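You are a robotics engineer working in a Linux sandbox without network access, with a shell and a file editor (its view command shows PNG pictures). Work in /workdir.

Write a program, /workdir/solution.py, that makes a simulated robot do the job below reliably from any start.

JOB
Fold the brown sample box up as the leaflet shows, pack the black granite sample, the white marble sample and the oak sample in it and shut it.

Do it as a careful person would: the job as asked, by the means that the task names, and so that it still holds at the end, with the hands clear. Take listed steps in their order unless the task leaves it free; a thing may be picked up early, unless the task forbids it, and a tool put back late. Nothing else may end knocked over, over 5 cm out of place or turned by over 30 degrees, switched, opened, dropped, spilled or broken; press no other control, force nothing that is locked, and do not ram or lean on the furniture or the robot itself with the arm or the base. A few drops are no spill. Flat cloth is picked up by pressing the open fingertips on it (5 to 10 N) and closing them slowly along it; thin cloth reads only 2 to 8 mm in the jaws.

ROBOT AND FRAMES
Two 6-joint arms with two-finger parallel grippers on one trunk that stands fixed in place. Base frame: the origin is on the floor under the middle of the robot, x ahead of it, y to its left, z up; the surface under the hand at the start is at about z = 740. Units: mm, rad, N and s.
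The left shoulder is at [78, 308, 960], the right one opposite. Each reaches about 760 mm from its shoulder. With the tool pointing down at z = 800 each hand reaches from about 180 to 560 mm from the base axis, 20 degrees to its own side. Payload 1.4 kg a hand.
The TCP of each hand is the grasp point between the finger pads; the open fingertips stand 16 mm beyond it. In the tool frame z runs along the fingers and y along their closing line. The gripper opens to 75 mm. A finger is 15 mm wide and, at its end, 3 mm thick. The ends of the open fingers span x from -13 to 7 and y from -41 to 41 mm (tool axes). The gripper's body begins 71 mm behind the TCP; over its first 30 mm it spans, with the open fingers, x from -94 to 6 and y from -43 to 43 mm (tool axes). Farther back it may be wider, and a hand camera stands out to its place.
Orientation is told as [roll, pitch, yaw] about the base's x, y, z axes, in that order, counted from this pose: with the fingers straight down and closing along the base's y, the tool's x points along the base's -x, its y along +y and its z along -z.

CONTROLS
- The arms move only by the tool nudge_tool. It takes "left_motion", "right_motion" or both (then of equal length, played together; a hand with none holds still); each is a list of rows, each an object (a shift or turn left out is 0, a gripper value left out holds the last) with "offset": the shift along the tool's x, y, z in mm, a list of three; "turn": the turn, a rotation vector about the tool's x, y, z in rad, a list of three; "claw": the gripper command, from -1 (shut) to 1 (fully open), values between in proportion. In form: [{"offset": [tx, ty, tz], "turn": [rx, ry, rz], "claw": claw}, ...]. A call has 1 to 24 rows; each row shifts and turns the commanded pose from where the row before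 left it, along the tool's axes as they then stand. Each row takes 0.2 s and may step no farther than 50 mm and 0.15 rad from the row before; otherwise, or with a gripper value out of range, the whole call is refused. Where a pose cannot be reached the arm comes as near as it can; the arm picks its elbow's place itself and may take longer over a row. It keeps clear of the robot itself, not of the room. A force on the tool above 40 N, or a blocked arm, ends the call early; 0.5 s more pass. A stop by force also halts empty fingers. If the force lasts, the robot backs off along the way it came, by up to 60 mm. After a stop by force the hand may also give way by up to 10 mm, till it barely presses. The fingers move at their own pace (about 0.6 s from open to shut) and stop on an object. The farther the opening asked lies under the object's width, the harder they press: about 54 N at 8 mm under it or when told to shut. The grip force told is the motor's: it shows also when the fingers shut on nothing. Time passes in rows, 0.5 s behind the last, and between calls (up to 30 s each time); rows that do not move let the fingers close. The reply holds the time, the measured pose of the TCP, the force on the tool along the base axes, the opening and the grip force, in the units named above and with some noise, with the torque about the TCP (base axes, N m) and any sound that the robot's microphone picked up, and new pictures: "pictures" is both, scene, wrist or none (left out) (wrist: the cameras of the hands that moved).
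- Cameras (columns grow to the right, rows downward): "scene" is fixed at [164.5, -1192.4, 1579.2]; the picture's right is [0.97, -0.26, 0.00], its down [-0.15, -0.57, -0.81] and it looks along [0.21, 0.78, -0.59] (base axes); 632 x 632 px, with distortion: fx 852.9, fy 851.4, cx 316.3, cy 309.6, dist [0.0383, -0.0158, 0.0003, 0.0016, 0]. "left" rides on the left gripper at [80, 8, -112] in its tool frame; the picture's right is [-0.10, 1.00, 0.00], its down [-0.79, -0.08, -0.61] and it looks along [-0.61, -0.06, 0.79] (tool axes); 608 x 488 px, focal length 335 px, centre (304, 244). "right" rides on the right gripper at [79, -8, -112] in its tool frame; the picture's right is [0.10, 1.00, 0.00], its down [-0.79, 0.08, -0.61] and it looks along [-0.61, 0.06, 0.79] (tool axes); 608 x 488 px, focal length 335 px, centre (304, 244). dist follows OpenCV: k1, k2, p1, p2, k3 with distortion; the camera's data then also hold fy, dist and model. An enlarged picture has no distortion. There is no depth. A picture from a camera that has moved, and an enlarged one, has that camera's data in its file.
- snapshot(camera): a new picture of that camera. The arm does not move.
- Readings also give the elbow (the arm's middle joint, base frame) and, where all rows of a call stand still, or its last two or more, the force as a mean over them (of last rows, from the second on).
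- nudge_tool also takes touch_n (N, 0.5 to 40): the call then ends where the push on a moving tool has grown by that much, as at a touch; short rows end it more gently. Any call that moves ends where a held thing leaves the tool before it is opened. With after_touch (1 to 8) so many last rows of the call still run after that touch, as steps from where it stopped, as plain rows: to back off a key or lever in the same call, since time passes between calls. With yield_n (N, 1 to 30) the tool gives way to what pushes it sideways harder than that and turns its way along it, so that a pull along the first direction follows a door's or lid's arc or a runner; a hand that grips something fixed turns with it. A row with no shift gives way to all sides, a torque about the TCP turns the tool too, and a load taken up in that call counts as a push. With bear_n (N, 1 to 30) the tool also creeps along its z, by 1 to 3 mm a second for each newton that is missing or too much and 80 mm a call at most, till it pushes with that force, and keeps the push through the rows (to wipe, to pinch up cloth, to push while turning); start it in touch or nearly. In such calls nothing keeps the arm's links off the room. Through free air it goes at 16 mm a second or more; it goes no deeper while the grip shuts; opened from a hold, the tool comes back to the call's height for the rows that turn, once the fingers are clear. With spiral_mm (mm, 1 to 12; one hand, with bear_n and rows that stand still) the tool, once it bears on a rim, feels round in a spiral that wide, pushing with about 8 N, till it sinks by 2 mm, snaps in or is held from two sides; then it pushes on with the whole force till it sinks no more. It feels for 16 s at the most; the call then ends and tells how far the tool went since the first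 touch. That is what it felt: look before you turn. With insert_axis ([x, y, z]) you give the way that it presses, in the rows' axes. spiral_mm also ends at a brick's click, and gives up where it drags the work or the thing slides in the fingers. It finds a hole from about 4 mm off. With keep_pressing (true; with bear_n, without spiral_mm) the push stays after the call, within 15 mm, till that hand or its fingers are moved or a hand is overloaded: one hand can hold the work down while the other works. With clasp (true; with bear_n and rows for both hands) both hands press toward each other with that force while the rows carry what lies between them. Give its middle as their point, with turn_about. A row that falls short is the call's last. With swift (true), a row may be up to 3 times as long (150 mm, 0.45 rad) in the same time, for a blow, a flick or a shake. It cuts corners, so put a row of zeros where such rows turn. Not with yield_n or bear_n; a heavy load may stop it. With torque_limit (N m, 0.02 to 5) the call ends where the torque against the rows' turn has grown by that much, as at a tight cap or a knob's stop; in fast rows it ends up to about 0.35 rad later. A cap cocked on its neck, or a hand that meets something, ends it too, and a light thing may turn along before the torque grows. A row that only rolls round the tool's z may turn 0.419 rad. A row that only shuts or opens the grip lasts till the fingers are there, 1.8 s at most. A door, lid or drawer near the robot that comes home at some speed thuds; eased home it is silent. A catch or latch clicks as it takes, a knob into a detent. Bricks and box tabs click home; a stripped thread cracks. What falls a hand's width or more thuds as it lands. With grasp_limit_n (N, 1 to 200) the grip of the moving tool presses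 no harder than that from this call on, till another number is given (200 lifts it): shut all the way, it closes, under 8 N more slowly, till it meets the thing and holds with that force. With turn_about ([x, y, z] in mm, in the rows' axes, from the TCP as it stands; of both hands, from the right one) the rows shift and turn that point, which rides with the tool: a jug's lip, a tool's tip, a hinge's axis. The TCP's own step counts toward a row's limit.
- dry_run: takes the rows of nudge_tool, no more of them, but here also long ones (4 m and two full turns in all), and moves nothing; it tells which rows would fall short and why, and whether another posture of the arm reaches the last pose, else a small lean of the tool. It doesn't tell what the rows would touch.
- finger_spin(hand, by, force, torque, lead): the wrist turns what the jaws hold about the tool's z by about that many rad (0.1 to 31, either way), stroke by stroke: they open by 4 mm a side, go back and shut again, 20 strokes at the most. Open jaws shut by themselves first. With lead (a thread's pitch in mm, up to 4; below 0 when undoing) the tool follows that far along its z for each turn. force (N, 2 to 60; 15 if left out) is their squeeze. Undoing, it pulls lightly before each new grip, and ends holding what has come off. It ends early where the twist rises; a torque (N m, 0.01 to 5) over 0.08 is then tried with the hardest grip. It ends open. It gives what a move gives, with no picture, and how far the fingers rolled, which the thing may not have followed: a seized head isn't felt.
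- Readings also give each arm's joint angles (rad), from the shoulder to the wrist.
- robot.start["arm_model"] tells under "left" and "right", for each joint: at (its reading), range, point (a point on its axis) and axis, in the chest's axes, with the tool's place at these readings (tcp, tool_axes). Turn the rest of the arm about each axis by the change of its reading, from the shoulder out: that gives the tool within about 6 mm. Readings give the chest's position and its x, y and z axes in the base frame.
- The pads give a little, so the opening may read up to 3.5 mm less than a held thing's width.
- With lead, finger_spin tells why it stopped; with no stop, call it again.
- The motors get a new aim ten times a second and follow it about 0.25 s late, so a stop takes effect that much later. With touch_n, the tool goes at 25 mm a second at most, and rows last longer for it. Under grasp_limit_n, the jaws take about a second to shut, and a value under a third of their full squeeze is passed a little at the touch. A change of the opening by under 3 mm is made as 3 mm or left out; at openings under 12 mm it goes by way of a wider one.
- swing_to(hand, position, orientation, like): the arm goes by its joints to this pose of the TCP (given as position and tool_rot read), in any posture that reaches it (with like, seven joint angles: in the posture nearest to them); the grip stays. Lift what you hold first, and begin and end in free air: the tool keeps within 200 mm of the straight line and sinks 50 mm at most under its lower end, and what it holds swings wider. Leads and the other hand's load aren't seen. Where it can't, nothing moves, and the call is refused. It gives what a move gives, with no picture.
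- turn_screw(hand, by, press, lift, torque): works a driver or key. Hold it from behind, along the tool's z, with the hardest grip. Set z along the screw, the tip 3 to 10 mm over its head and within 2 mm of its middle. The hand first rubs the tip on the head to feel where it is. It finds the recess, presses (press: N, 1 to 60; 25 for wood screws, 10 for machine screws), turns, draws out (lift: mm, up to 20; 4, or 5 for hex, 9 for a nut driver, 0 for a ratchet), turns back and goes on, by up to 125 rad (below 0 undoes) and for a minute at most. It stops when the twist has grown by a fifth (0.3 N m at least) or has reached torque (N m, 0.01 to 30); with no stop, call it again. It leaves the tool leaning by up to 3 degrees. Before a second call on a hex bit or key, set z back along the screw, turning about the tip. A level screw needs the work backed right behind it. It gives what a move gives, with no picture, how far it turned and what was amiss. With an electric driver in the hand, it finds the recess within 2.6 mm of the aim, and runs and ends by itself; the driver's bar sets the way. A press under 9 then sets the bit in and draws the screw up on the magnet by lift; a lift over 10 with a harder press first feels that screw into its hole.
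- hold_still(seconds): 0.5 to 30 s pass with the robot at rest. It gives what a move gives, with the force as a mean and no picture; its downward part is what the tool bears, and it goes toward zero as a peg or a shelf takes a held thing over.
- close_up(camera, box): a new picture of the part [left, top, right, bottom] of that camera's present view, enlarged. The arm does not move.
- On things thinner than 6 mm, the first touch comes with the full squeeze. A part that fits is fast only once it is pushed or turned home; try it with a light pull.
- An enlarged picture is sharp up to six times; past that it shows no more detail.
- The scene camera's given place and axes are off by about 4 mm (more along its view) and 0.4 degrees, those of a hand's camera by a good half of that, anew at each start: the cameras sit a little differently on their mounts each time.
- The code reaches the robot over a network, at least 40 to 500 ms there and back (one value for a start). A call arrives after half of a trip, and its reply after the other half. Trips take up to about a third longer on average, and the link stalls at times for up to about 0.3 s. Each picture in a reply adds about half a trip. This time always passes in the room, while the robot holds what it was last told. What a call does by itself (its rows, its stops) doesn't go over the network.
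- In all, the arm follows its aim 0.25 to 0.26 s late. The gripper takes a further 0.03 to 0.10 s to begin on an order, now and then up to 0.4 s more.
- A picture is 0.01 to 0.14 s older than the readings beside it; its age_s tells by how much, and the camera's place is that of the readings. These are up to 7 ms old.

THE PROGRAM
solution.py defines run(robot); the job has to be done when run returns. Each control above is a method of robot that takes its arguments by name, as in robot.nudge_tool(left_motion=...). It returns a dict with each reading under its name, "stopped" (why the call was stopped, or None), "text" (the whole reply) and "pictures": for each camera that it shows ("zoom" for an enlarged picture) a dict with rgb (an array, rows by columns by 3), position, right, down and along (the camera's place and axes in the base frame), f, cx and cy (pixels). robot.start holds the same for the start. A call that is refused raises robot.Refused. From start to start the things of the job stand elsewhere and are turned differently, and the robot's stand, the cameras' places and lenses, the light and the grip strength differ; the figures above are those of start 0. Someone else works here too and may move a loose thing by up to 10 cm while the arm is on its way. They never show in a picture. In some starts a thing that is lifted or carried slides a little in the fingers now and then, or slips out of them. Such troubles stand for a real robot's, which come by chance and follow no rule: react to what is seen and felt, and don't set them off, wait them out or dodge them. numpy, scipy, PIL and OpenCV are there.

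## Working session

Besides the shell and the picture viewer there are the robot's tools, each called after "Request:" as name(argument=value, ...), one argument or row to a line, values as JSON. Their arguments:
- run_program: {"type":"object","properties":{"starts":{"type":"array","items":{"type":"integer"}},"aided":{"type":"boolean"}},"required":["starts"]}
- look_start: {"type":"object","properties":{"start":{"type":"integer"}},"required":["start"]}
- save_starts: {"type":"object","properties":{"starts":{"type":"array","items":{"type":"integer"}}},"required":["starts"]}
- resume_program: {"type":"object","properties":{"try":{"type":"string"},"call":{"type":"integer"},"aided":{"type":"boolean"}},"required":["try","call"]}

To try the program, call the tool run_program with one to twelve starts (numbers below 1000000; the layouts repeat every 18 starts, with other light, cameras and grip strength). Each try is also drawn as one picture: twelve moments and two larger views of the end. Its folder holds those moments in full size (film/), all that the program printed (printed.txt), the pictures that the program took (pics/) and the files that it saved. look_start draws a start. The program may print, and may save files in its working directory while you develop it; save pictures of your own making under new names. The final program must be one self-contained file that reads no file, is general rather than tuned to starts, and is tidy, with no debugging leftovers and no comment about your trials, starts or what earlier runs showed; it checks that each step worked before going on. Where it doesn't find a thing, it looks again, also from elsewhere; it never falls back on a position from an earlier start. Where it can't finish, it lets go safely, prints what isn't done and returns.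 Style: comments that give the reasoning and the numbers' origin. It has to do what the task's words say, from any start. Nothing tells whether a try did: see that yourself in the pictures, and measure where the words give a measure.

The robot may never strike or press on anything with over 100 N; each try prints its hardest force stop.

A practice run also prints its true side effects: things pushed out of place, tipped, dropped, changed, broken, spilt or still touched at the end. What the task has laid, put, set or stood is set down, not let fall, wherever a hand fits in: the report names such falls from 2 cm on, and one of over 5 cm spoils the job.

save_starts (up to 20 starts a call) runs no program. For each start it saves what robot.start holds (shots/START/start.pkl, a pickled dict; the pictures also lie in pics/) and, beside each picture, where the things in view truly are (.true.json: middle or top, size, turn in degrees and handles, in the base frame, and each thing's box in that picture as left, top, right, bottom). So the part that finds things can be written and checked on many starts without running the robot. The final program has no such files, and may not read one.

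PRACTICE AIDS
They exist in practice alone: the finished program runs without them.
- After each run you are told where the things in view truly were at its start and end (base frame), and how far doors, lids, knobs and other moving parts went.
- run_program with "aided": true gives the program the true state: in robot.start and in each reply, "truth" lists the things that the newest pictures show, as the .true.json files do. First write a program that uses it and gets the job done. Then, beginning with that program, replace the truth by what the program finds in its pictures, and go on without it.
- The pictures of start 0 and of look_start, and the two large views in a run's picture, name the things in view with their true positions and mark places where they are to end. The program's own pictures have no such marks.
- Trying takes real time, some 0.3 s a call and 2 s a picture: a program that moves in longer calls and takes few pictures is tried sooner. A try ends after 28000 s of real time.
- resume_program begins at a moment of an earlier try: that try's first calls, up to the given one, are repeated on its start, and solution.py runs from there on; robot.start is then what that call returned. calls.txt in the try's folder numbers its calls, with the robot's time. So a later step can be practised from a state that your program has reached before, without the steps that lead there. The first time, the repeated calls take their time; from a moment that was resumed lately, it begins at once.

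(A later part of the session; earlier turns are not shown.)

Request:
run_program(
  starts=[72,96,79,80,86,88,76,73,77,81,82,87],
  aided=true,
)

```text
start 72: the program ran to its end; ended at 1255 s after 659 calls; force stops 0; side effects: none; picture: runs/077_start72/film.png
truly, at the start (base frame, mm): brown sample box middle [433.0, -248.0, 741.0], turned 149.0 degrees; black granite sample middle [403.0, 73.0, 762.0], turned -69.0 degrees; brown sample box inside top [432.0, -249.0, 743.0], turned 149.0 degrees; white marble sample middle [484.0, 100.0, 762.0], turned -76.0 degrees; oak sample middle [564.0, 126.0, 762.0], turned -70.0 degrees; brown sample box right side middle [334.0, -189.0, 741.0], turned to 0.0 degrees (shut 90.0, open 0.0); brown sample box right back ear middle [281.0, -279.0, 741.0], turned to 0.0 degrees (shut 90.0, open 0.0); brown sample box right front ear middle [389.0, -97.0, 741.0], turned to -0.0 degrees (shut 90.0, open 0.0); brown sample box back wall middle [379.0, -338.0, 741.0], turned to -0.0 degrees (shut 90.0, open 0.0); brown sample box front wall middle [487.0, -157.0, 741.0], turned to -0.0 degrees (shut 90.0, open 0.0); brown sample box wall top middle [501.0, -134.0, 741.0], turned to -0.0 degrees (shut 90.0, open 0.0); brown sample box inner wall middle [514.0, -111.0, 741.0], turned to -0.0 degrees (shut 90.0, open 0.0); brown sample box right lid wing middle [236.0, -373.0, 741.0], turned to 0.0 degrees (shut 90.0, open 0.0); brown sample box left side middle [532.0, -307.0, 741.0], turned to 0.0 degrees (shut 90.0, open 0.0); brown sample box lid middle [328.0, -424.0, 741.0], turned to -0.0 degrees (shut 90.0, open 0.0); brown sample box left back ear middle [478.0, -397.0, 741.0], turned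 to 0.0 degrees (shut 90.0, open 0.0)
truly, at the end (base frame, mm): brown sample box middle [356.0, -76.0, 741.0], turned -180.0 degrees; brown sample box back wall middle [356.0, -159.0, 765.0], turned to 87.5 degrees (shut 90.0, open 0.0); brown sample box right lid wing middle [268.0, -81.0, 767.0], turned to 88.4 degrees (shut 90.0, open 0.0); brown sample box lid middle [356.0, -84.0, 785.0], turned to 94.8 degrees (shut 90.0, open 0.0); brown sample box right side middle [264.0, -77.0, 765.0], turned to 89.6 degrees (shut 90.0, open 0.0); blue plug middle [591.0, 509.0, 758.0], turned 177.0 degrees; brown sample box left side middle [448.0, -76.0, 765.0], turned to 89.6 degrees (shut 90.0, open 0.0); sample board middle [492.0, 99.0, 746.0], turned -70.0 degrees; brown sample box wall top middle [356.0, 2.0, 789.0], turned to 90.3 degrees (shut 90.0, open 0.0); brown sample box front wall middle [356.0, 5.0, 765.0], turned to 89.4 degrees (shut 90.0, open 0.0); brown sample box lid flap middle [356.0, -6.0, 763.0], turned to 84.9 degrees (shut 90.0, open 0.0)
truly, parts that move: brown sample box right side turns from 90 (shut) to 0 (open) degrees: 0 at the start, 0 to 139.5 on the way, 89.6 at the end; brown sample box right back ear turns from 90 (shut) to 0 (open) degrees: 0 at the start, -10.5 to 159.5 on the way, 89.5 at the end; brown sample box right front ear turns from 90 (shut) to 0 (open) degrees: -0 at the start, -10.5 to 156.7 on the way, 89.6 at the end; brown sample box back wall turns from 90 (shut) to 0 (open) degrees: -0 at the start, -0.6 to 90.5 on the way, 87.5 at the end; brown sample box front wall turns from 90 (shut) to 0 (open) degrees: -0 at the start, -0.1 to 90.9 on the way, 89.4 at the end; brown sample box wall top turns from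 90 (shut) to 0 (open) degrees: -0 at the start, -0 to 97.2 on the way, 90.3 at the end; brown sample box inner wall turns from 90 (shut) to 0 (open) degrees: -0 at the start, -0.6 to 109 on the way, 88.9 at the end; brown sample box right lid wing turns from 90 (shut) to 0 (open) degrees: 0 at the start, 0 to 149.5 on the way, 88.4 at the end
DONE

start 96: the program ran to its end; ended at 1756 s after 777 calls; force stops 0; side effects: none; picture: runs/077_start96/film.png
truly, at the start (base frame, mm): brown sample box middle [440.0, -180.0, 741.0], turned 147.0 degrees; black granite sample middle [470.0, 187.0, 762.0], turned 142.0 degrees; brown sample box inside top [439.0, -181.0, 743.0], turned 147.0 degrees; white marble sample middle [415.0, 123.0, 762.0], turned 135.0 degrees; oak sample middle [360.0, 58.0, 762.0], turned 141.0 degrees; sample board middle [415.0, 123.0, 746.0], turned 139.0 degrees; brown sample box right side middle [344.0, -117.0, 741.0], turned to 0.0 degrees (shut 90.0, open 0.0); brown sample box right back ear middle [287.0, -205.0, 741.0], turned to 0.0 degrees (shut 90.0, open 0.0); brown sample box back wall middle [382.0, -268.0, 741.0], turned to -0.0 degrees (shut 90.0, open 0.0); brown sample box right lid wing middle [238.0, -297.0, 741.0], turned to 0.0 degrees (shut 90.0, open 0.0); brown sample box right front ear middle [402.0, -27.0, 741.0], turned to -0.0 degrees (shut 90.0, open 0.0); brown sample box lid middle [328.0, -352.0, 741.0], turned to -0.0 degrees (shut 90.0, open 0.0); brown sample box front wall middle [498.0, -92.0, 741.0], turned to -0.0 degrees (shut 90.0, open 0.0); brown sample box wall top middle [512.0, -69.0, 741.0], turned to -0.0 degrees (shut 90.0, open 0.0); brown sample box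 inner wall middle [527.0, -47.0, 741.0], turned to 0.0 degrees (shut 90.0, open 0.0); brown sample box left side middle [536.0, -243.0, 741.0], turned to 0.0 degrees (shut 90.0, open 0.0)
truly, at the end (base frame, mm): brown sample box middle [365.0, -98.0, 741.0], turned -179.0 degrees; brown sample box right back ear middle [301.0, -178.0, 765.0], turned to 89.5 degrees (shut 90.0, open 0.0); brown sample box back wall middle [366.0, -181.0, 765.0], turned to 87.3 degrees (shut 90.0, open 0.0); brown sample box left back ear middle [431.0, -175.0, 765.0], turned to 89.4 degrees (shut 90.0, open 0.0); brown sample box right lid wing middle [277.0, -104.0, 769.0], turned to 87.7 degrees (shut 90.0, open 0.0); brown sample box lid middle [365.0, -105.0, 788.0], turned to 93.4 degrees (shut 90.0, open 0.0); brown sample box right side middle [273.0, -100.0, 765.0], turned to 89.3 degrees (shut 90.0, open 0.0); sample board middle [415.0, 123.0, 746.0], turned 139.0 degrees; brown sample box left lid wing middle [452.0, -101.0, 769.0], turned to 90.1 degrees (shut 90.0, open 0.0); brown sample box left side middle [456.0, -96.0, 765.0], turned to 89.4 degrees (shut 90.0, open 0.0); brown sample box wall top middle [363.0, -20.0, 789.0], turned to 83.0 degrees (shut 90.0, open 0.0); brown sample box lid flap middle [363.0, -28.0, 767.0], turned to 86.3 degrees (shut 90.0, open 0.0); brown sample box inner wall middle [363.0, -23.0, 766.0], turned to 96.0 degrees (shut 90.0, open 0.0); brown sample box front wall middle [363.0, -16.0, 765.0], turned to 89.4 degrees (shut 90.0, open 0.0)
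truly, parts that move: brown sample box right side turns from 90 (shut) to 0 (open) degrees: 0 at the start, 0 to 137.7 on the way, 89.3 at the end; brown sample box right back ear turns from 90 (shut) to 0 (open) degrees: 0 at the start, -6.6 to 162.4 on the way, 89.5 at the end; brown sample box back wall turns from 90 (shut) to 0 (open) degrees: -0 at the start, -0.5 to 90.5 on the way, 87.3 at the end; brown sample box right lid wing turns from 90 (shut) to 0 (open) degrees: 0 at the start, 0 to 147.7 on the way, 87.7 at the end; brown sample box right front ear turns from 90 (shut) to 0 (open) degrees: -0 at the start, -6.6 to 162.8 on the way, 89.6 at the end; brown sample box lid turns from 90 (shut) to 0 (open) degrees: -0 at the start, -0.3 to 93.4 on the way, 93.4 at the end; brown sample box front wall turns from 90 (shut) to 0 (open) degrees: -0 at the start, -0.1 to 92.9 on the way, 89.4 at the end; brown sample box wall top turns from 90 (shut) to 0 (open) degrees: -0 at the start, -0 to 83.2 on the way, 83 at the end
front wall: the inner wall doesn't turn down
DONE

start 79: the program ran to its end; ended at 1228 s after 674 calls; force stops 0; side effects: none; picture: runs/077_start79/film.png
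truly, at the start (base frame, mm): brown sample box middle [280.0, -180.0, 741.0], turned 137.0 degrees; black granite sample middle [450.0, 18.0, 762.0], turned 61.0 degrees; brown sample box inside top [279.0, -181.0, 743.0], turned 137.0 degrees; white marble sample middle [378.0, 63.0, 762.0], turned 54.0 degrees; oak sample middle [305.0, 108.0, 762.0], turned 60.0 degrees; brown sample box left side middle [365.0, -258.0, 741.0], turned to -0.0 degrees (shut 90.0, open 0.0); brown sample box left back ear middle [294.0, -335.0, 741.0], turned to 0.0 degrees (shut 90.0, open 0.0); green plug middle [485.0, 406.0, 758.0], turned 177.0 degrees; brown sample box back wall middle [209.0, -258.0, 741.0], turned to -0.0 degrees (shut 90.0, open 0.0); brown sample box left front ear middle [438.0, -179.0, 741.0], turned to -0.0 degrees (shut 90.0, open 0.0); brown sample box front wall middle [352.0, -103.0, 741.0], turned to -0.0 degrees (shut 90.0, open 0.0); blue plug middle [528.0, 439.0, 758.0], turned 169.0 degrees; brown sample box wall top middle [370.0, -83.0, 741.0], turned to -0.0 degrees (shut 90.0, open 0.0); brown sample box inner wall middle [388.0, -63.0, 741.0], turned to -0.0 degrees (shut 90.0, open 0.0); brown sample box right side middle [195.0, -102.0, 741.0], turned to 0.0 degrees (shut 90.0, open 0.0); brown sample box left lid wing middle [217.0, -405.0, 741.0], turned to 0.0 degrees (shut 90.0, open 0.0)
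truly, at the end (base frame, mm): brown sample box middle [292.0, -109.0, 741.0], turned -171.0 degrees; brown sample box inside top [292.0, -110.0, 743.0], turned -171.0 degrees; brown sample box back wall middle [305.0, -190.0, 765.0], turned to 87.4 degrees (shut 90.0, open 0.0); green plug middle [485.0, 406.0, 758.0], turned 177.0 degrees; brown sample box lid middle [293.0, -116.0, 788.0], turned to 93.0 degrees (shut 90.0, open 0.0); brown sample box right lid wing middle [207.0, -127.0, 770.0], turned to 91.3 degrees (shut 90.0, open 0.0); brown sample box right side middle [202.0, -123.0, 765.0], turned to 89.2 degrees (shut 90.0, open 0.0); blue plug middle [528.0, 439.0, 758.0], turned 169.0 degrees; brown sample box left side middle [383.0, -94.0, 765.0], turned to 89.2 degrees (shut 90.0, open 0.0); brown sample box lid flap middle [281.0, -39.0, 768.0], turned to 86.7 degrees (shut 90.0, open 0.0); brown sample box wall top middle [279.0, -31.0, 789.0], turned to 88.4 degrees (shut 90.0, open 0.0); sample board middle [378.0, 63.0, 746.0], turned 58.0 degrees; brown sample box front wall middle [279.0, -28.0, 765.0], turned to 89.4 degrees (shut 90.0, open 0.0); box leaflet middle [667.0, -183.0, 873.0], turned -111.0 degrees; green lead middle [676.0, 387.0, 755.0]
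truly, parts that move: brown sample box left side turns from 90 (shut) to 0 (open) degrees: -0 at the start, -0 to 140.6 on the way, 89.2 at the end; brown sample box left back ear turns from 90 (shut) to 0 (open) degrees: 0 at the start, -12.8 to 161.2 on the way, 89.5 at the end; brown sample box back wall turns from 90 (shut) to 0 (open) degrees: -0 at the start, -0.5 to 90.6 on the way, 87.4 at the end; brown sample box left front ear turns from 90 (shut) to 0 (open) degrees: -0 at the start, -12.8 to 151.8 on the way, 89.6 at the end; brown sample box front wall turns from 90 (shut) to 0 (open) degrees: -0 at the start, -0.1 to 91 on the way, 89.4 at the end; brown sample box wall top turns from 90 (shut) to 0 (open) degrees: -0 at the start, -0 to 89.3 on the way, 88.4 at the end; brown sample box inner wall turns from 90 (shut) to 0 (open) degrees: -0 at the start, -0.3 to 122.8 on the way, 90.8 at the end; brown sample box right side turns from 90 (shut) to 0 (open) degrees: 0 at the start, 0 to 135.8 on the way, 89.2 at the end
DONE

start 80: the program ran to its end; ended at 1238 s after 706 calls; force stops 0; side effects: none; picture: runs/077_start80/film.png
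truly, at the start (base frame, mm): brown sample box middle [303.0, -208.0, 741.0], turned 146.0 degrees; black granite sample middle [267.0, 84.0, 762.0], turned -86.0 degrees; brown sample box inside top [302.0, -209.0, 743.0], turned 146.0 degrees; white marble sample middle [352.0, 86.0, 762.0], turned -93.0 degrees; oak sample middle [437.0, 88.0, 762.0], turned -87.0 degrees; sample board middle [352.0, 86.0, 746.0], turned -89.0 degrees; brown sample box left side middle [399.0, -272.0, 741.0], turned to 0.0 degrees (shut 90.0, open 0.0); brown sample box front wall middle [362.0, -120.0, 741.0], turned to -0.0 degrees (shut 90.0, open 0.0); brown sample box back wall middle [245.0, -295.0, 741.0], turned to -0.0 degrees (shut 90.0, open 0.0); brown sample box wall top middle [377.0, -98.0, 741.0], turned to -0.0 degrees (shut 90.0, open 0.0); brown sample box left front ear middle [459.0, -183.0, 741.0], turned to -0.0 degrees (shut 90.0, open 0.0); brown sample box left back ear middle [340.0, -359.0, 741.0], turned to 0.0 degrees (shut 90.0, open 0.0); brown sample box right front ear middle [268.0, -55.0, 741.0], turned to -0.0 degrees (shut 90.0, open 0.0); brown sample box right side middle [208.0, -144.0, 741.0], turned to 0.0 degrees (shut 90.0, open 0.0); brown sample box inner wall middle [392.0, -76.0, 741.0], turned to 0.0 degrees (shut 90.0, open 0.0); box leaflet middle [593.0, -263.0, 873.0], turned -107.0 degrees
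truly, at the end (base frame, mm): brown sample box middle [345.0, -77.0, 741.0], turned -179.0 degrees; brown sample box inside top [345.0, -79.0, 743.0], turned -179.0 degrees; green plug middle [460.0, 429.0, 758.0], turned 178.0 degrees; brown sample box right back ear middle [281.0, -157.0, 765.0], turned to 89.4 degrees (shut 90.0, open 0.0); brown sample box back wall middle [346.0, -160.0, 765.0], turned to 87.3 degrees (shut 90.0, open 0.0); blue plug middle [503.0, 462.0, 758.0], turned 170.0 degrees; brown sample box lid middle [345.0, -84.0, 788.0], turned to 92.8 degrees (shut 90.0, open 0.0); brown sample box right lid wing middle [257.0, -83.0, 770.0], turned to 87.6 degrees (shut 90.0, open 0.0); brown sample box right side middle [253.0, -79.0, 765.0], turned to 89.2 degrees (shut 90.0, open 0.0); sample board middle [352.0, 86.0, 746.0], turned -89.0 degrees; box leaflet middle [593.0, -263.0, 873.0], turned -107.0 degrees; brown sample box left lid wing middle [433.0, -80.0, 770.0], turned to 87.6 degrees (shut 90.0, open 0.0); brown sample box left side middle [437.0, -76.0, 765.0], turned to 89.2 degrees (shut 90.0, open 0.0); brown sample box wall top middle [344.0, 1.0, 789.0], turned to 88.8 degrees (shut 90.0, open 0.0); brown sample box front wall middle [344.0, 5.0, 765.0], turned to 89.4 degrees (shut 90.0, open 0.0); brown sample box lid flap middle [344.0, -7.0, 769.0], turned to 86.7 degrees (shut 90.0, open 0.0)
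truly, parts that move: brown sample box left side turns from 90 (shut) to 0 (open) degrees: 0 at the start, 0 to 137.3 on the way, 89.2 at the end; brown sample box front wall turns from 90 (shut) to 0 (open) degrees: -0 at the start, -0.1 to 91 on the way, 89.4 at the end; brown sample box back wall turns from 90 (shut) to 0 (open) degrees: -0 at the start, -1 to 90.5 on the way, 87.3 at the end; brown sample box wall top turns from 90 (shut) to 0 (open) degrees: -0 at the start, -0 to 89.3 on the way, 88.8 at the end; brown sample box left front ear turns from 90 (shut) to 0 (open) degrees: -0 at the start, -4 to 158.5 on the way, 89.6 at the end; brown sample box left back ear turns from 90 (shut) to 0 (open) degrees: 0 at the start, -4.2 to 158.8 on the way, 89.4 at the end; brown sample box right front ear turns from 90 (shut) to 0 (open) degrees: -0 at the start, -7.4 to 158.8 on the way, 89.6 at the end; brown sample box right side turns from 90 (shut) to 0 (open) degrees: 0 at the start, 0 to 138 on the way, 89.2 at the end
DONE

start 86: the program ran to its end; ended at 1825 s after 910 calls; force stops 0; side effects: ws board was pushed out of place; ws box lid is still touched; picture: runs/077_start86/film.png
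truly, at the start (base frame, mm): brown sample box middle [505.0, -66.0, 741.0], turned 168.0 degrees; black granite sample middle [432.0, 176.0, 762.0], turned -80.0 degrees; brown sample box inside top [505.0, -68.0, 743.0], turned 168.0 degrees; white marble sample middle [516.0, 187.0, 762.0], turned -87.0 degrees; oak sample middle [601.0, 198.0, 762.0], turned -81.0 degrees; brown sample box right side middle [392.0, -42.0, 741.0], turned to 0.0 degrees (shut 90.0, open 0.0); brown sample box right back ear middle [371.0, -145.0, 741.0], turned to 0.0 degrees (shut 90.0, open 0.0); green plug middle [553.0, 554.0, 758.0], turned -173.0 degrees; brown sample box right front ear middle [415.0, 63.0, 741.0], turned to -0.0 degrees (shut 90.0, open 0.0); brown sample box right lid wing middle [359.0, -248.0, 741.0], turned to 0.0 degrees (shut 90.0, open 0.0); blue plug middle [590.0, 594.0, 758.0], turned 179.0 degrees; brown sample box back wall middle [483.0, -169.0, 741.0], turned to -0.0 degrees (shut 90.0, open 0.0); brown sample box front wall middle [527.0, 37.0, 741.0], turned to -0.0 degrees (shut 90.0, open 0.0); brown sample box lid middle [463.0, -267.0, 741.0], turned to 0.0 degrees (shut 90.0, open 0.0); brown sample box wall top middle [532.0, 63.0, 741.0], turned to -0.0 degrees (shut 90.0, open 0.0); brown sample box inner wall middle [538.0, 89.0, 741.0], turned to 0.0 degrees (shut 90.0, open 0.0)
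truly, at the end (base frame, mm): brown sample box middle [380.0, 215.0, 742.0], turned 156.0 degrees; black granite sample middle [420.0, 221.0, 753.0], turned -22.0 degrees; brown sample box inside top [379.0, 213.0, 744.0], turned 156.0 degrees; white marble sample middle [356.0, 249.0, 753.0], turned 156.0 degrees; oak sample middle [365.0, 170.0, 754.0], turned 157.0 degrees; brown sample box lid middle [369.0, 190.0, 845.0], turned to 42.2 degrees (shut 90.0, open 0.0); brown sample box lid flap middle [398.0, 255.0, 899.0], turned to 49.2 degrees (shut 90.0, open 0.0); brown sample box wall top middle [412.0, 287.0, 789.0], turned to 88.6 degrees (shut 90.0, open 0.0); brown sample box left lid wing middle [455.0, 168.0, 835.0], turned to 88.7 degrees (shut 90.0, open 0.0); brown sample box front wall middle [413.0, 290.0, 765.0], turned to 89.5 degrees (shut 90.0, open 0.0); brown sample box inner wall middle [410.0, 283.0, 766.0], turned to 90.5 degrees (shut 90.0, open 0.0); brown sample box back wall middle [347.0, 141.0, 766.0], turned to 91.0 degrees (shut 90.0, open 0.0); brown sample box left back ear middle [410.0, 121.0, 766.0], turned to 99.2 degrees (shut 90.0, open 0.0); brown sample box right back ear middle [290.0, 174.0, 767.0], turned to 99.5 degrees (shut 90.0, open 0.0); brown sample box left side middle [464.0, 178.0, 766.0], turned to 89.1 degrees (shut 90.0, open 0.0); sample board middle [552.0, 285.0, 746.0], turned -114.0 degrees
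truly, parts that move: brown sample box right side turns from 90 (shut) to 0 (open) degrees: 0 at the start, 0 to 135 on the way, 89 at the end; brown sample box right back ear turns from 90 (shut) to 0 (open) degrees: 0 at the start, -1 to 158.3 on the way, 99.5 at the end; brown sample box right front ear turns from 90 (shut) to 0 (open) degrees: -0 at the start, -1 to 163.6 on the way, 89.7 at the end; brown sample box right lid wing turns from 90 (shut) to 0 (open) degrees: 0 at the start, 0 to 146.1 on the way, 75.8 at the end; brown sample box back wall turns from 90 (shut) to 0 (open) degrees: -0 at the start, -1 to 91 on the way, 91 at the end; brown sample box front wall turns from 90 (shut) to 0 (open) degrees: -0 at the start, -0.1 to 91.7 on the way, 89.5 at the end; brown sample box lid turns from 90 (shut) to 0 (open) degrees: 0 at the start, -0.4 to 42.4 on the way, 42.2 at the end; brown sample box wall top turns from 90 (shut) to 0 (open) degrees: -0 at the start, -0 to 97.9 on the way, 88.6 at the end
lid: the lid doesn't come down
lid: the box isn't to be seen as it should be
lid: the lid doesn't come down
lid: the box isn't to be seen as it should be
lid: the lid doesn't come down
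lid: the box isn't to be seen as it should be
lid: the lid doesn't come down
ERROR Failed('6 tries in a row failed')

start 88: the program ran to its end; ended at 1161 s after 637 calls; force stops 0; side effects: none; picture: runs/077_start88/film.png
truly, at the start (base frame, mm): brown sample box middle [401.0, -44.0, 741.0], turned -164.0 degrees; black granite sample middle [381.0, 309.0, 762.0], turned -100.0 degrees; brown sample box inside top [402.0, -46.0, 743.0], turned -164.0 degrees; white marble sample middle [464.0, 290.0, 762.0], turned -107.0 degrees; oak sample middle [547.0, 271.0, 762.0], turned -101.0 degrees; brown sample box right side middle [291.0, -76.0, 741.0], turned to 0.0 degrees (shut 90.0, open 0.0); brown sample box right front ear middle [261.0, 27.0, 741.0], turned to -0.0 degrees (shut 90.0, open 0.0); brown sample box right back ear middle [320.0, -177.0, 741.0], turned to 0.0 degrees (shut 90.0, open 0.0); brown sample box front wall middle [373.0, 57.0, 741.0], turned to -0.0 degrees (shut 90.0, open 0.0); brown sample box wall top middle [365.0, 83.0, 741.0], turned to -0.0 degrees (shut 90.0, open 0.0); brown sample box inner wall middle [358.0, 108.0, 741.0], turned to 0.0 degrees (shut 90.0, open 0.0); brown sample box back wall middle [430.0, -146.0, 741.0], turned to -0.0 degrees (shut 90.0, open 0.0); brown sample box right lid wing middle [357.0, -274.0, 741.0], turned to 0.0 degrees (shut 90.0, open 0.0); brown sample box left side middle [512.0, -13.0, 741.0], turned to 0.0 degrees (shut 90.0, open 0.0); brown sample box left front ear middle [483.0, 90.0, 741.0], turned to -0.0 degrees (shut 90.0, open 0.0); brown sample box lid middle [458.0, -242.0, 741.0], turned to 0.0 degrees (shut 90.0, open 0.0)
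truly, at the end (base frame, mm): brown sample box middle [350.0, -13.0, 741.0], turned -175.0 degrees; sample board middle [464.0, 290.0, 746.0], turned -103.0 degrees; brown sample box back wall middle [357.0, -95.0, 765.0], turned to 87.3 degrees (shut 90.0, open 0.0); brown sample box wall top middle [343.0, 66.0, 789.0], turned to 89.4 degrees (shut 90.0, open 0.0); brown sample box front wall middle [343.0, 69.0, 765.0], turned to 89.4 degrees (shut 90.0, open 0.0); brown sample box right front ear middle [281.0, 60.0, 765.0], turned to 89.6 degrees (shut 90.0, open 0.0); brown sample box inner wall middle [343.0, 62.0, 765.0], turned to 89.8 degrees (shut 90.0, open 0.0); brown sample box lid flap middle [344.0, 57.0, 768.0], turned to 86.3 degrees (shut 90.0, open 0.0); green plug middle [490.0, 631.0, 758.0], turned -177.0 degrees; brown sample box right lid wing middle [263.0, -25.0, 770.0], turned to 88.3 degrees (shut 90.0, open 0.0); brown sample box right side middle [259.0, -21.0, 765.0], turned to 89.3 degrees (shut 90.0, open 0.0); brown sample box lid middle [351.0, -20.0, 788.0], turned to 93.3 degrees (shut 90.0, open 0.0); blue plug middle [529.0, 668.0, 758.0], turned 175.0 degrees; brown sample box left side middle [442.0, -5.0, 765.0], turned to 89.3 degrees (shut 90.0, open 0.0)
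truly, parts that move: brown sample box right side turns from 90 (shut) to 0 (open) degrees: 0 at the start, 0 to 134.8 on the way, 89.3 at the end; brown sample box right front ear turns from 90 (shut) to 0 (open) degrees: -0 at the start, -1.1 to 162.6 on the way, 89.6 at the end; brown sample box right back ear turns from 90 (shut) to 0 (open) degrees: 0 at the start, -1.1 to 165.9 on the way, 89.4 at the end; brown sample box front wall turns from 90 (shut) to 0 (open) degrees: -0 at the start, -0 to 90.9 on the way, 89.4 at the end; brown sample box wall top turns from 90 (shut) to 0 (open) degrees: -0 at the start, -0 to 90.1 on the way, 89.4 at the end; brown sample box inner wall turns from 90 (shut) to 0 (open) degrees: 0 at the start, -1.3 to 108.5 on the way, 89.8 at the end; brown sample box back wall turns from 90 (shut) to 0 (open) degrees: -0 at the start, -0.4 to 90.6 on the way, 87.3 at the end; brown sample box right lid wing turns from 90 (shut) to 0 (open) degrees: 0 at the start, 0 to 149.9 on the way, 88.3 at the end
DONE

start 76: the program ran to its end; ended at 1341 s after 702 calls; force stops 1, the hardest at 45 N; side effects: none; picture: runs/077_start76/film.png
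truly, at the start (base frame, mm): brown sample box middle [430.0, -36.0, 741.0], turned 163.0 degrees; black granite sample middle [463.0, 298.0, 762.0], turned -109.0 degrees; brown sample box inside top [429.0, -37.0, 743.0], turned 163.0 degrees; white marble sample middle [541.0, 266.0, 762.0], turned -116.0 degrees; oak sample middle [620.0, 235.0, 762.0], turned -110.0 degrees; brown sample box right side middle [320.0, -2.0, 741.0], turned to 0.0 degrees (shut 90.0, open 0.0); brown sample box right back ear middle [289.0, -103.0, 741.0], turned to 0.0 degrees (shut 90.0, open 0.0); brown sample box right front ear middle [351.0, 100.0, 741.0], turned to -0.0 degrees (shut 90.0, open 0.0); sample board middle [541.0, 266.0, 746.0], turned -112.0 degrees; brown sample box back wall middle [399.0, -137.0, 741.0], turned to -0.0 degrees (shut 90.0, open 0.0); brown sample box right lid wing middle [269.0, -205.0, 741.0], turned to 0.0 degrees (shut 90.0, open 0.0); brown sample box inner wall middle [476.0, 116.0, 741.0], turned to 0.0 degrees (shut 90.0, open 0.0); brown sample box front wall middle [460.0, 65.0, 741.0], turned to -0.0 degrees (shut 90.0, open 0.0); brown sample box wall top middle [468.0, 91.0, 741.0], turned to -0.0 degrees (shut 90.0, open 0.0); brown sample box lid middle [370.0, -232.0, 741.0], turned to 0.0 degrees (shut 90.0, open 0.0); brown sample box left side middle [540.0, -69.0, 741.0], turned to 0.0 degrees (shut 90.0, open 0.0)
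truly, at the end (base frame, mm): brown sample box middle [334.0, -7.0, 741.0], turned -177.0 degrees; black granite sample middle [463.0, 298.0, 762.0], turned -109.0 degrees; brown sample box inside top [334.0, -9.0, 743.0], turned -177.0 degrees; white marble sample middle [541.0, 266.0, 762.0], turned -116.0 degrees; oak sample middle [620.0, 235.0, 762.0], turned -110.0 degrees; brown sample box lid flap middle [347.0, -262.0, 847.0], turned to 60.5 degrees (shut 90.0, open 0.0); brown sample box right lid wing middle [256.0, -197.0, 803.0], turned to 88.6 degrees (shut 90.0, open 0.0); brown sample box lid middle [344.0, -200.0, 787.0], turned to 28.7 degrees (shut 90.0, open 0.0); brown sample box left lid wing middle [428.0, -188.0, 803.0], turned to 96.2 degrees (shut 90.0, open 0.0); brown sample box right back ear middle [272.0, -87.0, 765.0], turned to 93.7 degrees (shut 90.0, open 0.0); brown sample box right side middle [242.0, -12.0, 765.0], turned to 89.1 degrees (shut 90.0, open 0.0); brown sample box back wall middle [339.0, -112.0, 743.0], turned to 4.3 degrees (shut 90.0, open 0.0); brown sample box left back ear middle [403.0, -84.0, 765.0], turned to 85.0 degrees (shut 90.0, open 0.0); brown sample box wall top middle [330.0, 71.0, 789.0], turned to 88.2 degrees (shut 90.0, open 0.0); brown sample box inner wall middle [330.0, 68.0, 766.0], turned to 90.9 degrees (shut 90.0, open 0.0); brown sample box front wall middle [330.0, 75.0, 765.0], turned to 89.4 degrees (shut 90.0, open 0.0)
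truly, parts that move: brown sample box right side turns from 90 (shut) to 0 (open) degrees: 0 at the start, 0 to 137.9 on the way, 89.1 at the end; brown sample box right back ear turns from 90 (shut) to 0 (open) degrees: 0 at the start, -5 to 168.3 on the way, 93.7 at the end; brown sample box right front ear turns from 90 (shut) to 0 (open) degrees: -0 at the start, -4.8 to 158.8 on the way, 89.6 at the end; brown sample box back wall turns from 90 (shut) to 0 (open) degrees: -0 at the start, -0.6 to 8.9 on the way, 4.3 at the end; brown sample box right lid wing turns from 90 (shut) to 0 (open) degrees: 0 at the start, 0 to 150 on the way, 88.6 at the end; brown sample box inner wall turns from 90 (shut) to 0 (open) degrees: 0 at the start, 0 to 110.4 on the way, 90.9 at the end; brown sample box front wall turns from 90 (shut) to 0 (open) degrees: -0 at the start, -0.1 to 91.5 on the way, 89.4 at the end; brown sample box wall top turns from 90 (shut) to 0 (open) degrees: -0 at the start, -0 to 91.8 on the way, 88.2 at the end
front wall: the move was cut short
ERROR Failed('6 tries in a row failed')

start 73: the program ran to its end; ended at 1232 s after 619 calls; force stops 0; side effects: none; picture: runs/077_start73/film.png
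truly, at the start (base frame, mm): brown sample box middle [380.0, -167.0, 741.0], turned -148.0 degrees; black granite sample middle [646.0, 201.0, 762.0], turned 123.0 degrees; brown sample box inside top [381.0, -169.0, 743.0], turned -148.0 degrees; white marble sample middle [572.0, 158.0, 762.0], turned 116.0 degrees; oak sample middle [498.0, 116.0, 762.0], turned 122.0 degrees; brown sample box front wall middle [325.0, -78.0, 741.0], turned to -0.0 degrees (shut 90.0, open 0.0); green plug middle [496.0, 494.0, 758.0], turned -176.0 degrees; brown sample box wall top middle [310.0, -55.0, 741.0], turned to -0.0 degrees (shut 90.0, open 0.0); brown sample box right front ear middle [226.0, -136.0, 741.0], turned to -0.0 degrees (shut 90.0, open 0.0); brown sample box right side middle [282.0, -228.0, 741.0], turned to 0.0 degrees (shut 90.0, open 0.0); brown sample box inner wall middle [297.0, -32.0, 741.0], turned to 0.0 degrees (shut 90.0, open 0.0); blue plug middle [535.0, 533.0, 758.0], turned 176.0 degrees; brown sample box left front ear middle [421.0, -15.0, 741.0], turned to -0.0 degrees (shut 90.0, open 0.0); brown sample box left side middle [478.0, -106.0, 741.0], turned to 0.0 degrees (shut 90.0, open 0.0); brown sample box back wall middle [436.0, -257.0, 741.0], turned to -0.0 degrees (shut 90.0, open 0.0); brown sample box right back ear middle [338.0, -317.0, 741.0], turned to 0.0 degrees (shut 90.0, open 0.0)
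truly, at the end (base frame, mm): brown sample box inside top [349.0, 17.0, 743.0], turned -174.0 degrees; green plug middle [496.0, 494.0, 758.0], turned -176.0 degrees; brown sample box wall top middle [340.0, 97.0, 789.0], turned to 88.3 degrees (shut 90.0, open 0.0); brown sample box front wall middle [340.0, 100.0, 765.0], turned to 89.4 degrees (shut 90.0, open 0.0); brown sample box inner wall middle [341.0, 93.0, 766.0], turned to 90.9 degrees (shut 90.0, open 0.0); brown sample box lid flap middle [341.0, 88.0, 768.0], turned to 86.5 degrees (shut 90.0, open 0.0); blue plug middle [535.0, 533.0, 758.0], turned 176.0 degrees; brown sample box back wall middle [358.0, -64.0, 765.0], turned to 87.4 degrees (shut 90.0, open 0.0); brown sample box right lid wing middle [262.0, 5.0, 770.0], turned to 88.3 degrees (shut 90.0, open 0.0); brown sample box lid middle [350.0, 12.0, 788.0], turned to 93.2 degrees (shut 90.0, open 0.0); brown sample box right side middle [258.0, 8.0, 765.0], turned to 89.3 degrees (shut 90.0, open 0.0); sample board middle [572.0, 158.0, 746.0], turned 120.0 degrees; brown sample box left lid wing middle [434.0, 24.0, 770.0], turned to 97.3 degrees (shut 90.0, open 0.0); brown sample box left side middle [440.0, 29.0, 765.0], turned to 89.3 degrees (shut 90.0, open 0.0)
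truly, parts that move: brown sample box front wall turns from 90 (shut) to 0 (open) degrees: -0 at the start, -0.1 to 90.8 on the way, 89.4 at the end; brown sample box wall top turns from 90 (shut) to 0 (open) degrees: -0 at the start, -0 to 88.7 on the way, 88.3 at the end; brown sample box right front ear turns from 90 (shut) to 0 (open) degrees: -0 at the start, -8.1 to 158.8 on the way, 89.6 at the end; brown sample box right side turns from 90 (shut) to 0 (open) degrees: 0 at the start, 0 to 138.4 on the way, 89.3 at the end; brown sample box inner wall turns from 90 (shut) to 0 (open) degrees: 0 at the start, -0.1 to 121.1 on the way, 90.9 at the end; brown sample box left front ear turns from 90 (shut) to 0 (open) degrees: -0 at the start, -3.4 to 156.6 on the way, 89.6 at the end; brown sample box left side turns from 90 (shut) to 0 (open) degrees: 0 at the start, 0 to 136.9 on the way, 89.3 at the end; brown sample box back wall turns from 90 (shut) to 0 (open) degrees: -0 at the start, -1 to 90.5 on the way, 87.4 at the end
DONE

start 77: the program ran to its end; ended at 1747 s after 976 calls; force stops 0; side effects: none; picture: runs/077_start77/film.png
truly, at the start (base frame, mm): brown sample box middle [288.0, -103.0, 741.0], turned 143.0 degrees; black granite sample middle [411.0, 111.0, 762.0], turned -65.0 degrees; brown sample box inside top [287.0, -104.0, 743.0], turned 143.0 degrees; white marble sample middle [490.0, 143.0, 762.0], turned -72.0 degrees; oak sample middle [569.0, 175.0, 762.0], turned -66.0 degrees; brown sample box left side middle [380.0, -172.0, 741.0], turned to 0.0 degrees (shut 90.0, open 0.0); brown sample box front wall middle [351.0, -19.0, 741.0], turned to -0.0 degrees (shut 90.0, open 0.0); brown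 sample box back wall middle [225.0, -187.0, 741.0], turned to -0.0 degrees (shut 90.0, open 0.0); brown sample box wall top middle [368.0, 3.0, 741.0], turned to -0.0 degrees (shut 90.0, open 0.0); brown sample box right side middle [196.0, -34.0, 741.0], turned to 0.0 degrees (shut 90.0, open 0.0); brown sample box left front ear middle [445.0, -86.0, 741.0], turned to -0.0 degrees (shut 90.0, open 0.0); brown sample box left back ear middle [317.0, -256.0, 741.0], turned to 0.0 degrees (shut 90.0, open 0.0); brown sample box inner wall middle [383.0, 24.0, 741.0], turned to 0.0 degrees (shut 90.0, open 0.0); brown sample box right front ear middle [261.0, 52.0, 741.0], turned to -0.0 degrees (shut 90.0, open 0.0); sample board middle [490.0, 143.0, 746.0], turned -68.0 degrees; brown sample box lid middle [165.0, -267.0, 741.0], turned to -0.0 degrees (shut 90.0, open 0.0)
truly, at the end (base frame, mm): brown sample box middle [362.0, -73.0, 741.0], turned -179.0 degrees; black granite sample middle [401.0, -49.0, 753.0], turned 1.0 degrees; brown sample box inside top [362.0, -75.0, 743.0], turned -179.0 degrees; white marble sample middle [323.0, -49.0, 753.0], turned 1.0 degrees; oak sample middle [539.0, 95.0, 758.0], turned -68.0 degrees; brown sample box lid flap middle [367.0, -302.0, 895.0], turned to 49.2 degrees (shut 90.0, open 0.0); sample board middle [490.0, 143.0, 746.0], turned -68.0 degrees; brown sample box right lid wing middle [278.0, -238.0, 839.0], turned to 89.9 degrees (shut 90.0, open 0.0); brown sample box lid middle [365.0, -247.0, 824.0], turned to 2.9 degrees (shut 90.0, open 0.0); brown sample box left front ear middle [423.0, 7.0, 765.0], turned to 89.6 degrees (shut 90.0, open 0.0); brown sample box left lid wing middle [453.0, -235.0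, 839.0], turned to 86.8 degrees (shut 90.0, open 0.0); brown sample box left side middle [453.0, -71.0, 765.0], turned to 89.4 degrees (shut 90.0, open 0.0); brown sample box wall top middle [360.0, 6.0, 789.0], turned to 89.5 degrees (shut 90.0, open 0.0); brown sample box front wall middle [360.0, 9.0, 765.0], turned to 89.4 degrees (shut 90.0, open 0.0); brown sample box inner wall middle [360.0, 2.0, 765.0], turned to 89.6 degrees (shut 90.0, open 0.0); brown sample box back wall middle [364.0, -173.0, 757.0], turned to 40.0 degrees (shut 90.0, open 0.0)
truly, parts that move: brown sample box left side turns from 90 (shut) to 0 (open) degrees: 0 at the start, 0 to 139.6 on the way, 89.4 at the end; brown sample box front wall turns from 90 (shut) to 0 (open) degrees: -0 at the start, -0.2 to 90.9 on the way, 89.4 at the end; brown sample box back wall turns from 90 (shut) to 0 (open) degrees: -0 at the start, -0.9 to 40 on the way, 40 at the end; brown sample box wall top turns from 90 (shut) to 0 (open) degrees: -0 at the start, -0 to 89.9 on the way, 89.5 at the end; brown sample box right side turns from 90 (shut) to 0 (open) degrees: 0 at the start, 0 to 139.3 on the way, 89.2 at the end; brown sample box left front ear turns from 90 (shut) to 0 (open) degrees: -0 at the start, -10.6 to 159.1 on the way, 89.6 at the end; brown sample box left back ear turns from 90 (shut) to 0 (open) degrees: 0 at the start, -10.6 to 160.3 on the way, 92.5 at the end; brown sample box inner wall turns from 90 (shut) to 0 (open) degrees: 0 at the start, -0.3 to 122.9 on the way, 89.6 at the end
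front wall: the tabs don't click
black sample: the black sample has slipped out
oak sample: the oak sample has slipped out
ERROR Failed('6 tries in a row failed')

start 81: the program ran to its end; ended at 1249 s after 701 calls; force stops 0; side effects: none; picture: runs/077_start81/film.png
truly, at the start (base frame, mm): brown sample box middle [299.0, -128.0, 741.0], turned 169.0 degrees; black granite sample middle [312.0, 155.0, 762.0], turned -100.0 degrees; brown sample box inside top [298.0, -130.0, 743.0], turned 169.0 degrees; white marble sample middle [395.0, 136.0, 762.0], turned -107.0 degrees; oak sample middle [478.0, 117.0, 762.0], turned -101.0 degrees; sample board middle [395.0, 136.0, 746.0], turned -103.0 degrees; brown sample box front wall middle [318.0, -24.0, 741.0], turned to -0.0 degrees (shut 90.0, open 0.0); brown sample box inner wall middle [328.0, 28.0, 741.0], turned to 0.0 degrees (shut 90.0, open 0.0); brown sample box left side middle [412.0, -149.0, 741.0], turned to 0.0 degrees (shut 90.0, open 0.0); brown sample box wall top middle [323.0, 2.0, 741.0], turned to -0.0 degrees (shut 90.0, open 0.0); brown sample box back wall middle [279.0, -231.0, 741.0], turned to -0.0 degrees (shut 90.0, open 0.0); brown sample box right side middle [185.0, -107.0, 741.0], turned to 0.0 degrees (shut 90.0, open 0.0); brown sample box left front ear middle [431.0, -44.0, 741.0], turned to -0.0 degrees (shut 90.0, open 0.0); brown sample box left back ear middle [392.0, -252.0, 741.0], turned to 0.0 degrees (shut 90.0, open 0.0); brown sample box right front ear middle [205.0, -1.0, 741.0], turned to -0.0 degrees (shut 90.0, open 0.0); brown sample box lid middle [261.0, -330.0, 741.0], turned to 0.0 degrees (shut 90.0, open 0.0)
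truly, at the end (base frame, mm): brown sample box inside top [337.0, -23.0, 743.0], turned -178.0 degrees; green plug middle [464.0, 449.0, 758.0], turned 177.0 degrees; blue plug middle [507.0, 482.0, 758.0], turned 169.0 degrees; brown sample box back wall middle [340.0, -104.0, 765.0], turned to 87.4 degrees (shut 90.0, open 0.0); sample board middle [395.0, 136.0, 746.0], turned -103.0 degrees; brown sample box wall top middle [335.0, 57.0, 789.0], turned to 89.9 degrees (shut 90.0, open 0.0); brown sample box front wall middle [335.0, 60.0, 765.0], turned to 89.4 degrees (shut 90.0, open 0.0); brown sample box inner wall middle [335.0, 53.0, 765.0], turned to 89.2 degrees (shut 90.0, open 0.0); brown sample box lid flap middle [335.0, 49.0, 766.0], turned to 85.7 degrees (shut 90.0, open 0.0); box leaflet middle [624.0, -235.0, 873.0], turned -109.0 degrees; brown sample box lid middle [338.0, -29.0, 787.0], turned to 93.9 degrees (shut 90.0, open 0.0); brown sample box right lid wing middle [250.0, -28.0, 769.0], turned to 88.1 degrees (shut 90.0, open 0.0); brown sample box right side middle [246.0, -24.0, 765.0], turned to 89.4 degrees (shut 90.0, open 0.0); brown sample box left lid wing middle [425.0, -24.0, 769.0], turned to 89.4 degrees (shut 90.0, open 0.0); green lead middle [655.0, 430.0, 755.0]; brown sample box left side middle [429.0, -19.0, 765.0], turned to 89.4 degrees (shut 90.0, open 0.0)
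truly, parts that move: brown sample box front wall turns from 90 (shut) to 0 (open) degrees: -0 at the start, -0.1 to 92.3 on the way, 89.4 at the end; brown sample box inner wall turns from 90 (shut) to 0 (open) degrees: 0 at the start, -0.1 to 108.7 on the way, 89.2 at the end; brown sample box left side turns from 90 (shut) to 0 (open) degrees: 0 at the start, 0 to 136.8 on the way, 89.4 at the end; brown sample box wall top turns from 90 (shut) to 0 (open) degrees: -0 at the start, -0 to 90 on the way, 89.9 at the end; brown sample box back wall turns from 90 (shut) to 0 (open) degrees: -0 at the start, -0.5 to 90.5 on the way, 87.4 at the end; brown sample box right side turns from 90 (shut) to 0 (open) degrees: 0 at the start, 0 to 136.8 on the way, 89.4 at the end; brown sample box left front ear turns from 90 (shut) to 0 (open) degrees: -0 at the start, -3.3 to 153.1 on the way, 89.6 at the end; brown sample box left back ear turns from 90 (shut) to 0 (open) degrees: 0 at the start, -3.5 to 155.9 on the way, 89.4 at the end
black sample: the black sample has slipped out
DONE

start 82: the program ran to its end; ended at 1053 s after 528 calls; force stops 0; side effects: none; picture: runs/077_start82/film.png
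truly, at the start (base frame, mm): brown sample box middle [383.0, -154.0, 741.0], turned 176.0 degrees; black granite sample middle [446.0, 183.0, 762.0], turned 121.0 degrees; brown sample box inside top [383.0, -156.0, 743.0], turned 176.0 degrees; white marble sample middle [371.0, 142.0, 762.0], turned 114.0 degrees; oak sample middle [296.0, 102.0, 762.0], turned 120.0 degrees; brown sample box right side middle [268.0, -146.0, 741.0], turned to 0.0 degrees (shut 90.0, open 0.0); brown sample box right front ear middle [276.0, -39.0, 741.0], turned to -0.0 degrees (shut 90.0, open 0.0); brown sample box front wall middle [391.0, -49.0, 741.0], turned to -0.0 degrees (shut 90.0, open 0.0); brown sample box right back ear middle [261.0, -250.0, 741.0], turned to 0.0 degrees (shut 90.0, open 0.0); brown sample box wall top middle [393.0, -22.0, 741.0], turned to -0.0 degrees (shut 90.0, open 0.0); brown sample box back wall middle [376.0, -259.0, 741.0], turned to -0.0 degrees (shut 90.0, open 0.0); sample board middle [371.0, 142.0, 746.0], turned 118.0 degrees; brown sample box inner wall middle [395.0, 4.0, 741.0], turned to 0.0 degrees (shut 90.0, open 0.0); brown sample box left side middle [498.0, -163.0, 741.0], turned to 0.0 degrees (shut 90.0, open 0.0); brown sample box left front ear middle [506.0, -55.0, 741.0], turned to -0.0 degrees (shut 90.0, open 0.0); brown sample box left back ear middle [490.0, -267.0, 741.0], turned to 0.0 degrees (shut 90.0, open 0.0)
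truly, at the end (base frame, mm): brown sample box middle [311.0, -65.0, 742.0], turned -164.0 degrees; black granite sample middle [446.0, 183.0, 762.0], turned 121.0 degrees; brown sample box inside top [311.0, -67.0, 743.0], turned -164.0 degrees; white marble sample middle [371.0, 142.0, 762.0], turned 114.0 degrees; oak sample middle [296.0, 102.0, 762.0], turned 120.0 degrees; brown sample box right back ear middle [269.0, -158.0, 765.0], turned to 90.7 degrees (shut 90.0, open 0.0); brown sample box right lid wing middle [267.0, -294.0, 742.0], turned to 0.1 degrees (shut 90.0, open 0.0); brown sample box right side middle [222.0, -90.0, 765.0], turned to 89.2 degrees (shut 90.0, open 0.0); brown sample box back wall middle [339.0, -166.0, 742.0], turned to -0.0 degrees (shut 90.0, open 0.0); brown sample box lid middle [367.0, -263.0, 741.0], turned to 0.0 degrees (shut 90.0, open 0.0); brown sample box left back ear middle [395.0, -122.0, 765.0], turned to 90.2 degrees (shut 90.0, open 0.0); brown sample box left lid wing middle [452.0, -242.0, 760.0], turned to 87.5 degrees (shut 90.0, open 0.0); brown sample box lid flap middle [393.0, -354.0, 742.0], turned to 0.1 degrees (shut 90.0, open 0.0); brown sample box wall top middle [289.0, 10.0, 789.0], turned to 89.6 degrees (shut 90.0, open 0.0); brown sample box inner wall middle [290.0, 7.0, 765.0], turned to 89.5 degrees (shut 90.0, open 0.0); brown sample box left side middle [399.0, -40.0, 765.0], turned to 89.2 degrees (shut 90.0, open 0.0)
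truly, parts that move: brown sample box right side turns from 90 (shut) to 0 (open) degrees: 0 at the start, 0 to 135.6 on the way, 89.2 at the end; brown sample box right front ear turns from 90 (shut) to 0 (open) degrees: -0 at the start, -1.6 to 161.8 on the way, 89.6 at the end; brown sample box front wall turns from 90 (shut) to 0 (open) degrees: -0 at the start, -0.1 to 92.2 on the way, 89.4 at the end; brown sample box right back ear turns from 90 (shut) to 0 (open) degrees: 0 at the start, -1.6 to 162.2 on the way, 90.7 at the end; brown sample box wall top turns from 90 (shut) to 0 (open) degrees: -0 at the start, -0 to 89.7 on the way, 89.6 at the end; brown sample box back wall turns from 90 (shut) to 0 (open) degrees: -0 at the start, -1.2 to 0.3 on the way, -0 at the end; brown sample box inner wall turns from 90 (shut) to 0 (open) degrees: 0 at the start, -0.2 to 109 on the way, 89.5 at the end; brown sample box left side turns from 90 (shut) to 0 (open) degrees: 0 at the start, 0 to 138.6 on the way, 89.2 at the end
ERROR Failed('6 tries in a row failed')

start 87: the program ran to its end; ended at 1271 s after 614 calls; force stops 0; side effects: none; picture: runs/077_start87/film.png
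truly, at the start (base frame, mm): brown sample box middle [371.0, -75.0, 741.0], turned 152.0 degrees; black granite sample middle [351.0, 228.0, 762.0], turned -115.0 degrees; brown sample box inside top [370.0, -76.0, 743.0], turned 152.0 degrees; white marble sample middle [426.0, 188.0, 762.0], turned -122.0 degrees; oak sample middle [501.0, 148.0, 762.0], turned -116.0 degrees; brown sample box right side middle [270.0, -20.0, 741.0], turned to 0.0 degrees (shut 90.0, open 0.0); brown sample box right back ear middle [220.0, -112.0, 741.0], turned to 0.0 degrees (shut 90.0, open 0.0); brown sample box back wall middle [321.0, -167.0, 741.0], turned to -0.0 degrees (shut 90.0, open 0.0); brown sample box right front ear middle [321.0, 75.0, 741.0], turned to -0.0 degrees (shut 90.0, open 0.0); brown sample box front wall middle [421.0, 18.0, 741.0], turned to -0.0 degrees (shut 90.0, open 0.0); brown sample box right lid wing middle [180.0, -208.0, 741.0], turned to 0.0 degrees (shut 90.0, open 0.0); brown sample box wall top middle [434.0, 42.0, 741.0], turned to -0.0 degrees (shut 90.0, open 0.0); brown sample box lid middle [273.0, -255.0, 741.0], turned to -0.0 degrees (shut 90.0, open 0.0); brown sample box inner wall middle [446.0, 65.0, 741.0], turned to 0.0 degrees (shut 90.0, open 0.0); brown sample box left side middle [472.0, -129.0, 741.0], turned to 0.0 degrees (shut 90.0, open 0.0); sample board middle [426.0, 188.0, 746.0], turned -118.0 degrees
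truly, at the end (base frame, mm): brown sample box middle [327.0, -25.0, 741.0], turned -177.0 degrees; brown sample box inside top [327.0, -27.0, 743.0], turned -177.0 degrees; sample board middle [426.0, 188.0, 746.0], turned -118.0 degrees; brown sample box right back ear middle [267.0, -108.0, 765.0], turned to 89.6 degrees (shut 90.0, open 0.0); brown sample box back wall middle [332.0, -108.0, 765.0], turned to 87.4 degrees (shut 90.0, open 0.0); brown sample box wall top middle [322.0, 53.0, 789.0], turned to 85.6 degrees (shut 90.0, open 0.0); brown sample box front wall middle [322.0, 56.0, 765.0], turned to 89.4 degrees (shut 90.0, open 0.0); brown sample box inner wall middle [323.0, 49.0, 766.0], turned to 93.5 degrees (shut 90.0, open 0.0); brown sample box lid flap middle [323.0, 45.0, 765.0], turned to 85.5 degrees (shut 90.0, open 0.0); brown sample box lid middle [328.0, -33.0, 786.0], turned to 94.2 degrees (shut 90.0, open 0.0); brown sample box right lid wing middle [242.0, -35.0, 768.0], turned to 95.0 degrees (shut 90.0, open 0.0); brown sample box right side middle [236.0, -31.0, 765.0], turned to 89.5 degrees (shut 90.0, open 0.0); green plug middle [590.0, 525.0, 758.0], turned 176.0 degrees; brown sample box left lid wing middle [414.0, -25.0, 768.0], turned to 91.0 degrees (shut 90.0, open 0.0); brown sample box left side middle [419.0, -20.0, 765.0], turned to 89.5 degrees (shut 90.0, open 0.0); blue plug middle [634.0, 557.0, 758.0], turned 168.0 degrees
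truly, parts that move: brown sample box right side turns from 90 (shut) to 0 (open) degrees: 0 at the start, 0 to 137.8 on the way, 89.5 at the end; brown sample box right back ear turns from 90 (shut) to 0 (open) degrees: 0 at the start, -4.9 to 163.1 on the way, 89.6 at the end; brown sample box back wall turns from 90 (shut) to 0 (open) degrees: -0 at the start, -0.6 to 90.5 on the way, 87.4 at the end; brown sample box right front ear turns from 90 (shut) to 0 (open) degrees: -0 at the start, -4.7 to 158.8 on the way, 89.6 at the end; brown sample box front wall turns from 90 (shut) to 0 (open) degrees: -0 at the start, -0.1 to 90.9 on the way, 89.4 at the end; brown sample box right lid wing turns from 90 (shut) to 0 (open) degrees: 0 at the start, 0 to 160.8 on the way, 95 at the end; brown sample box wall top turns from 90 (shut) to 0 (open) degrees: -0 at the start, -0 to 88.4 on the way, 85.6 at the end; brown sample box lid turns from 90 (shut) to 0 (open) degrees: -0 at the start, -0.3 to 94.2 on the way, 94.2 at the end
DONE
```

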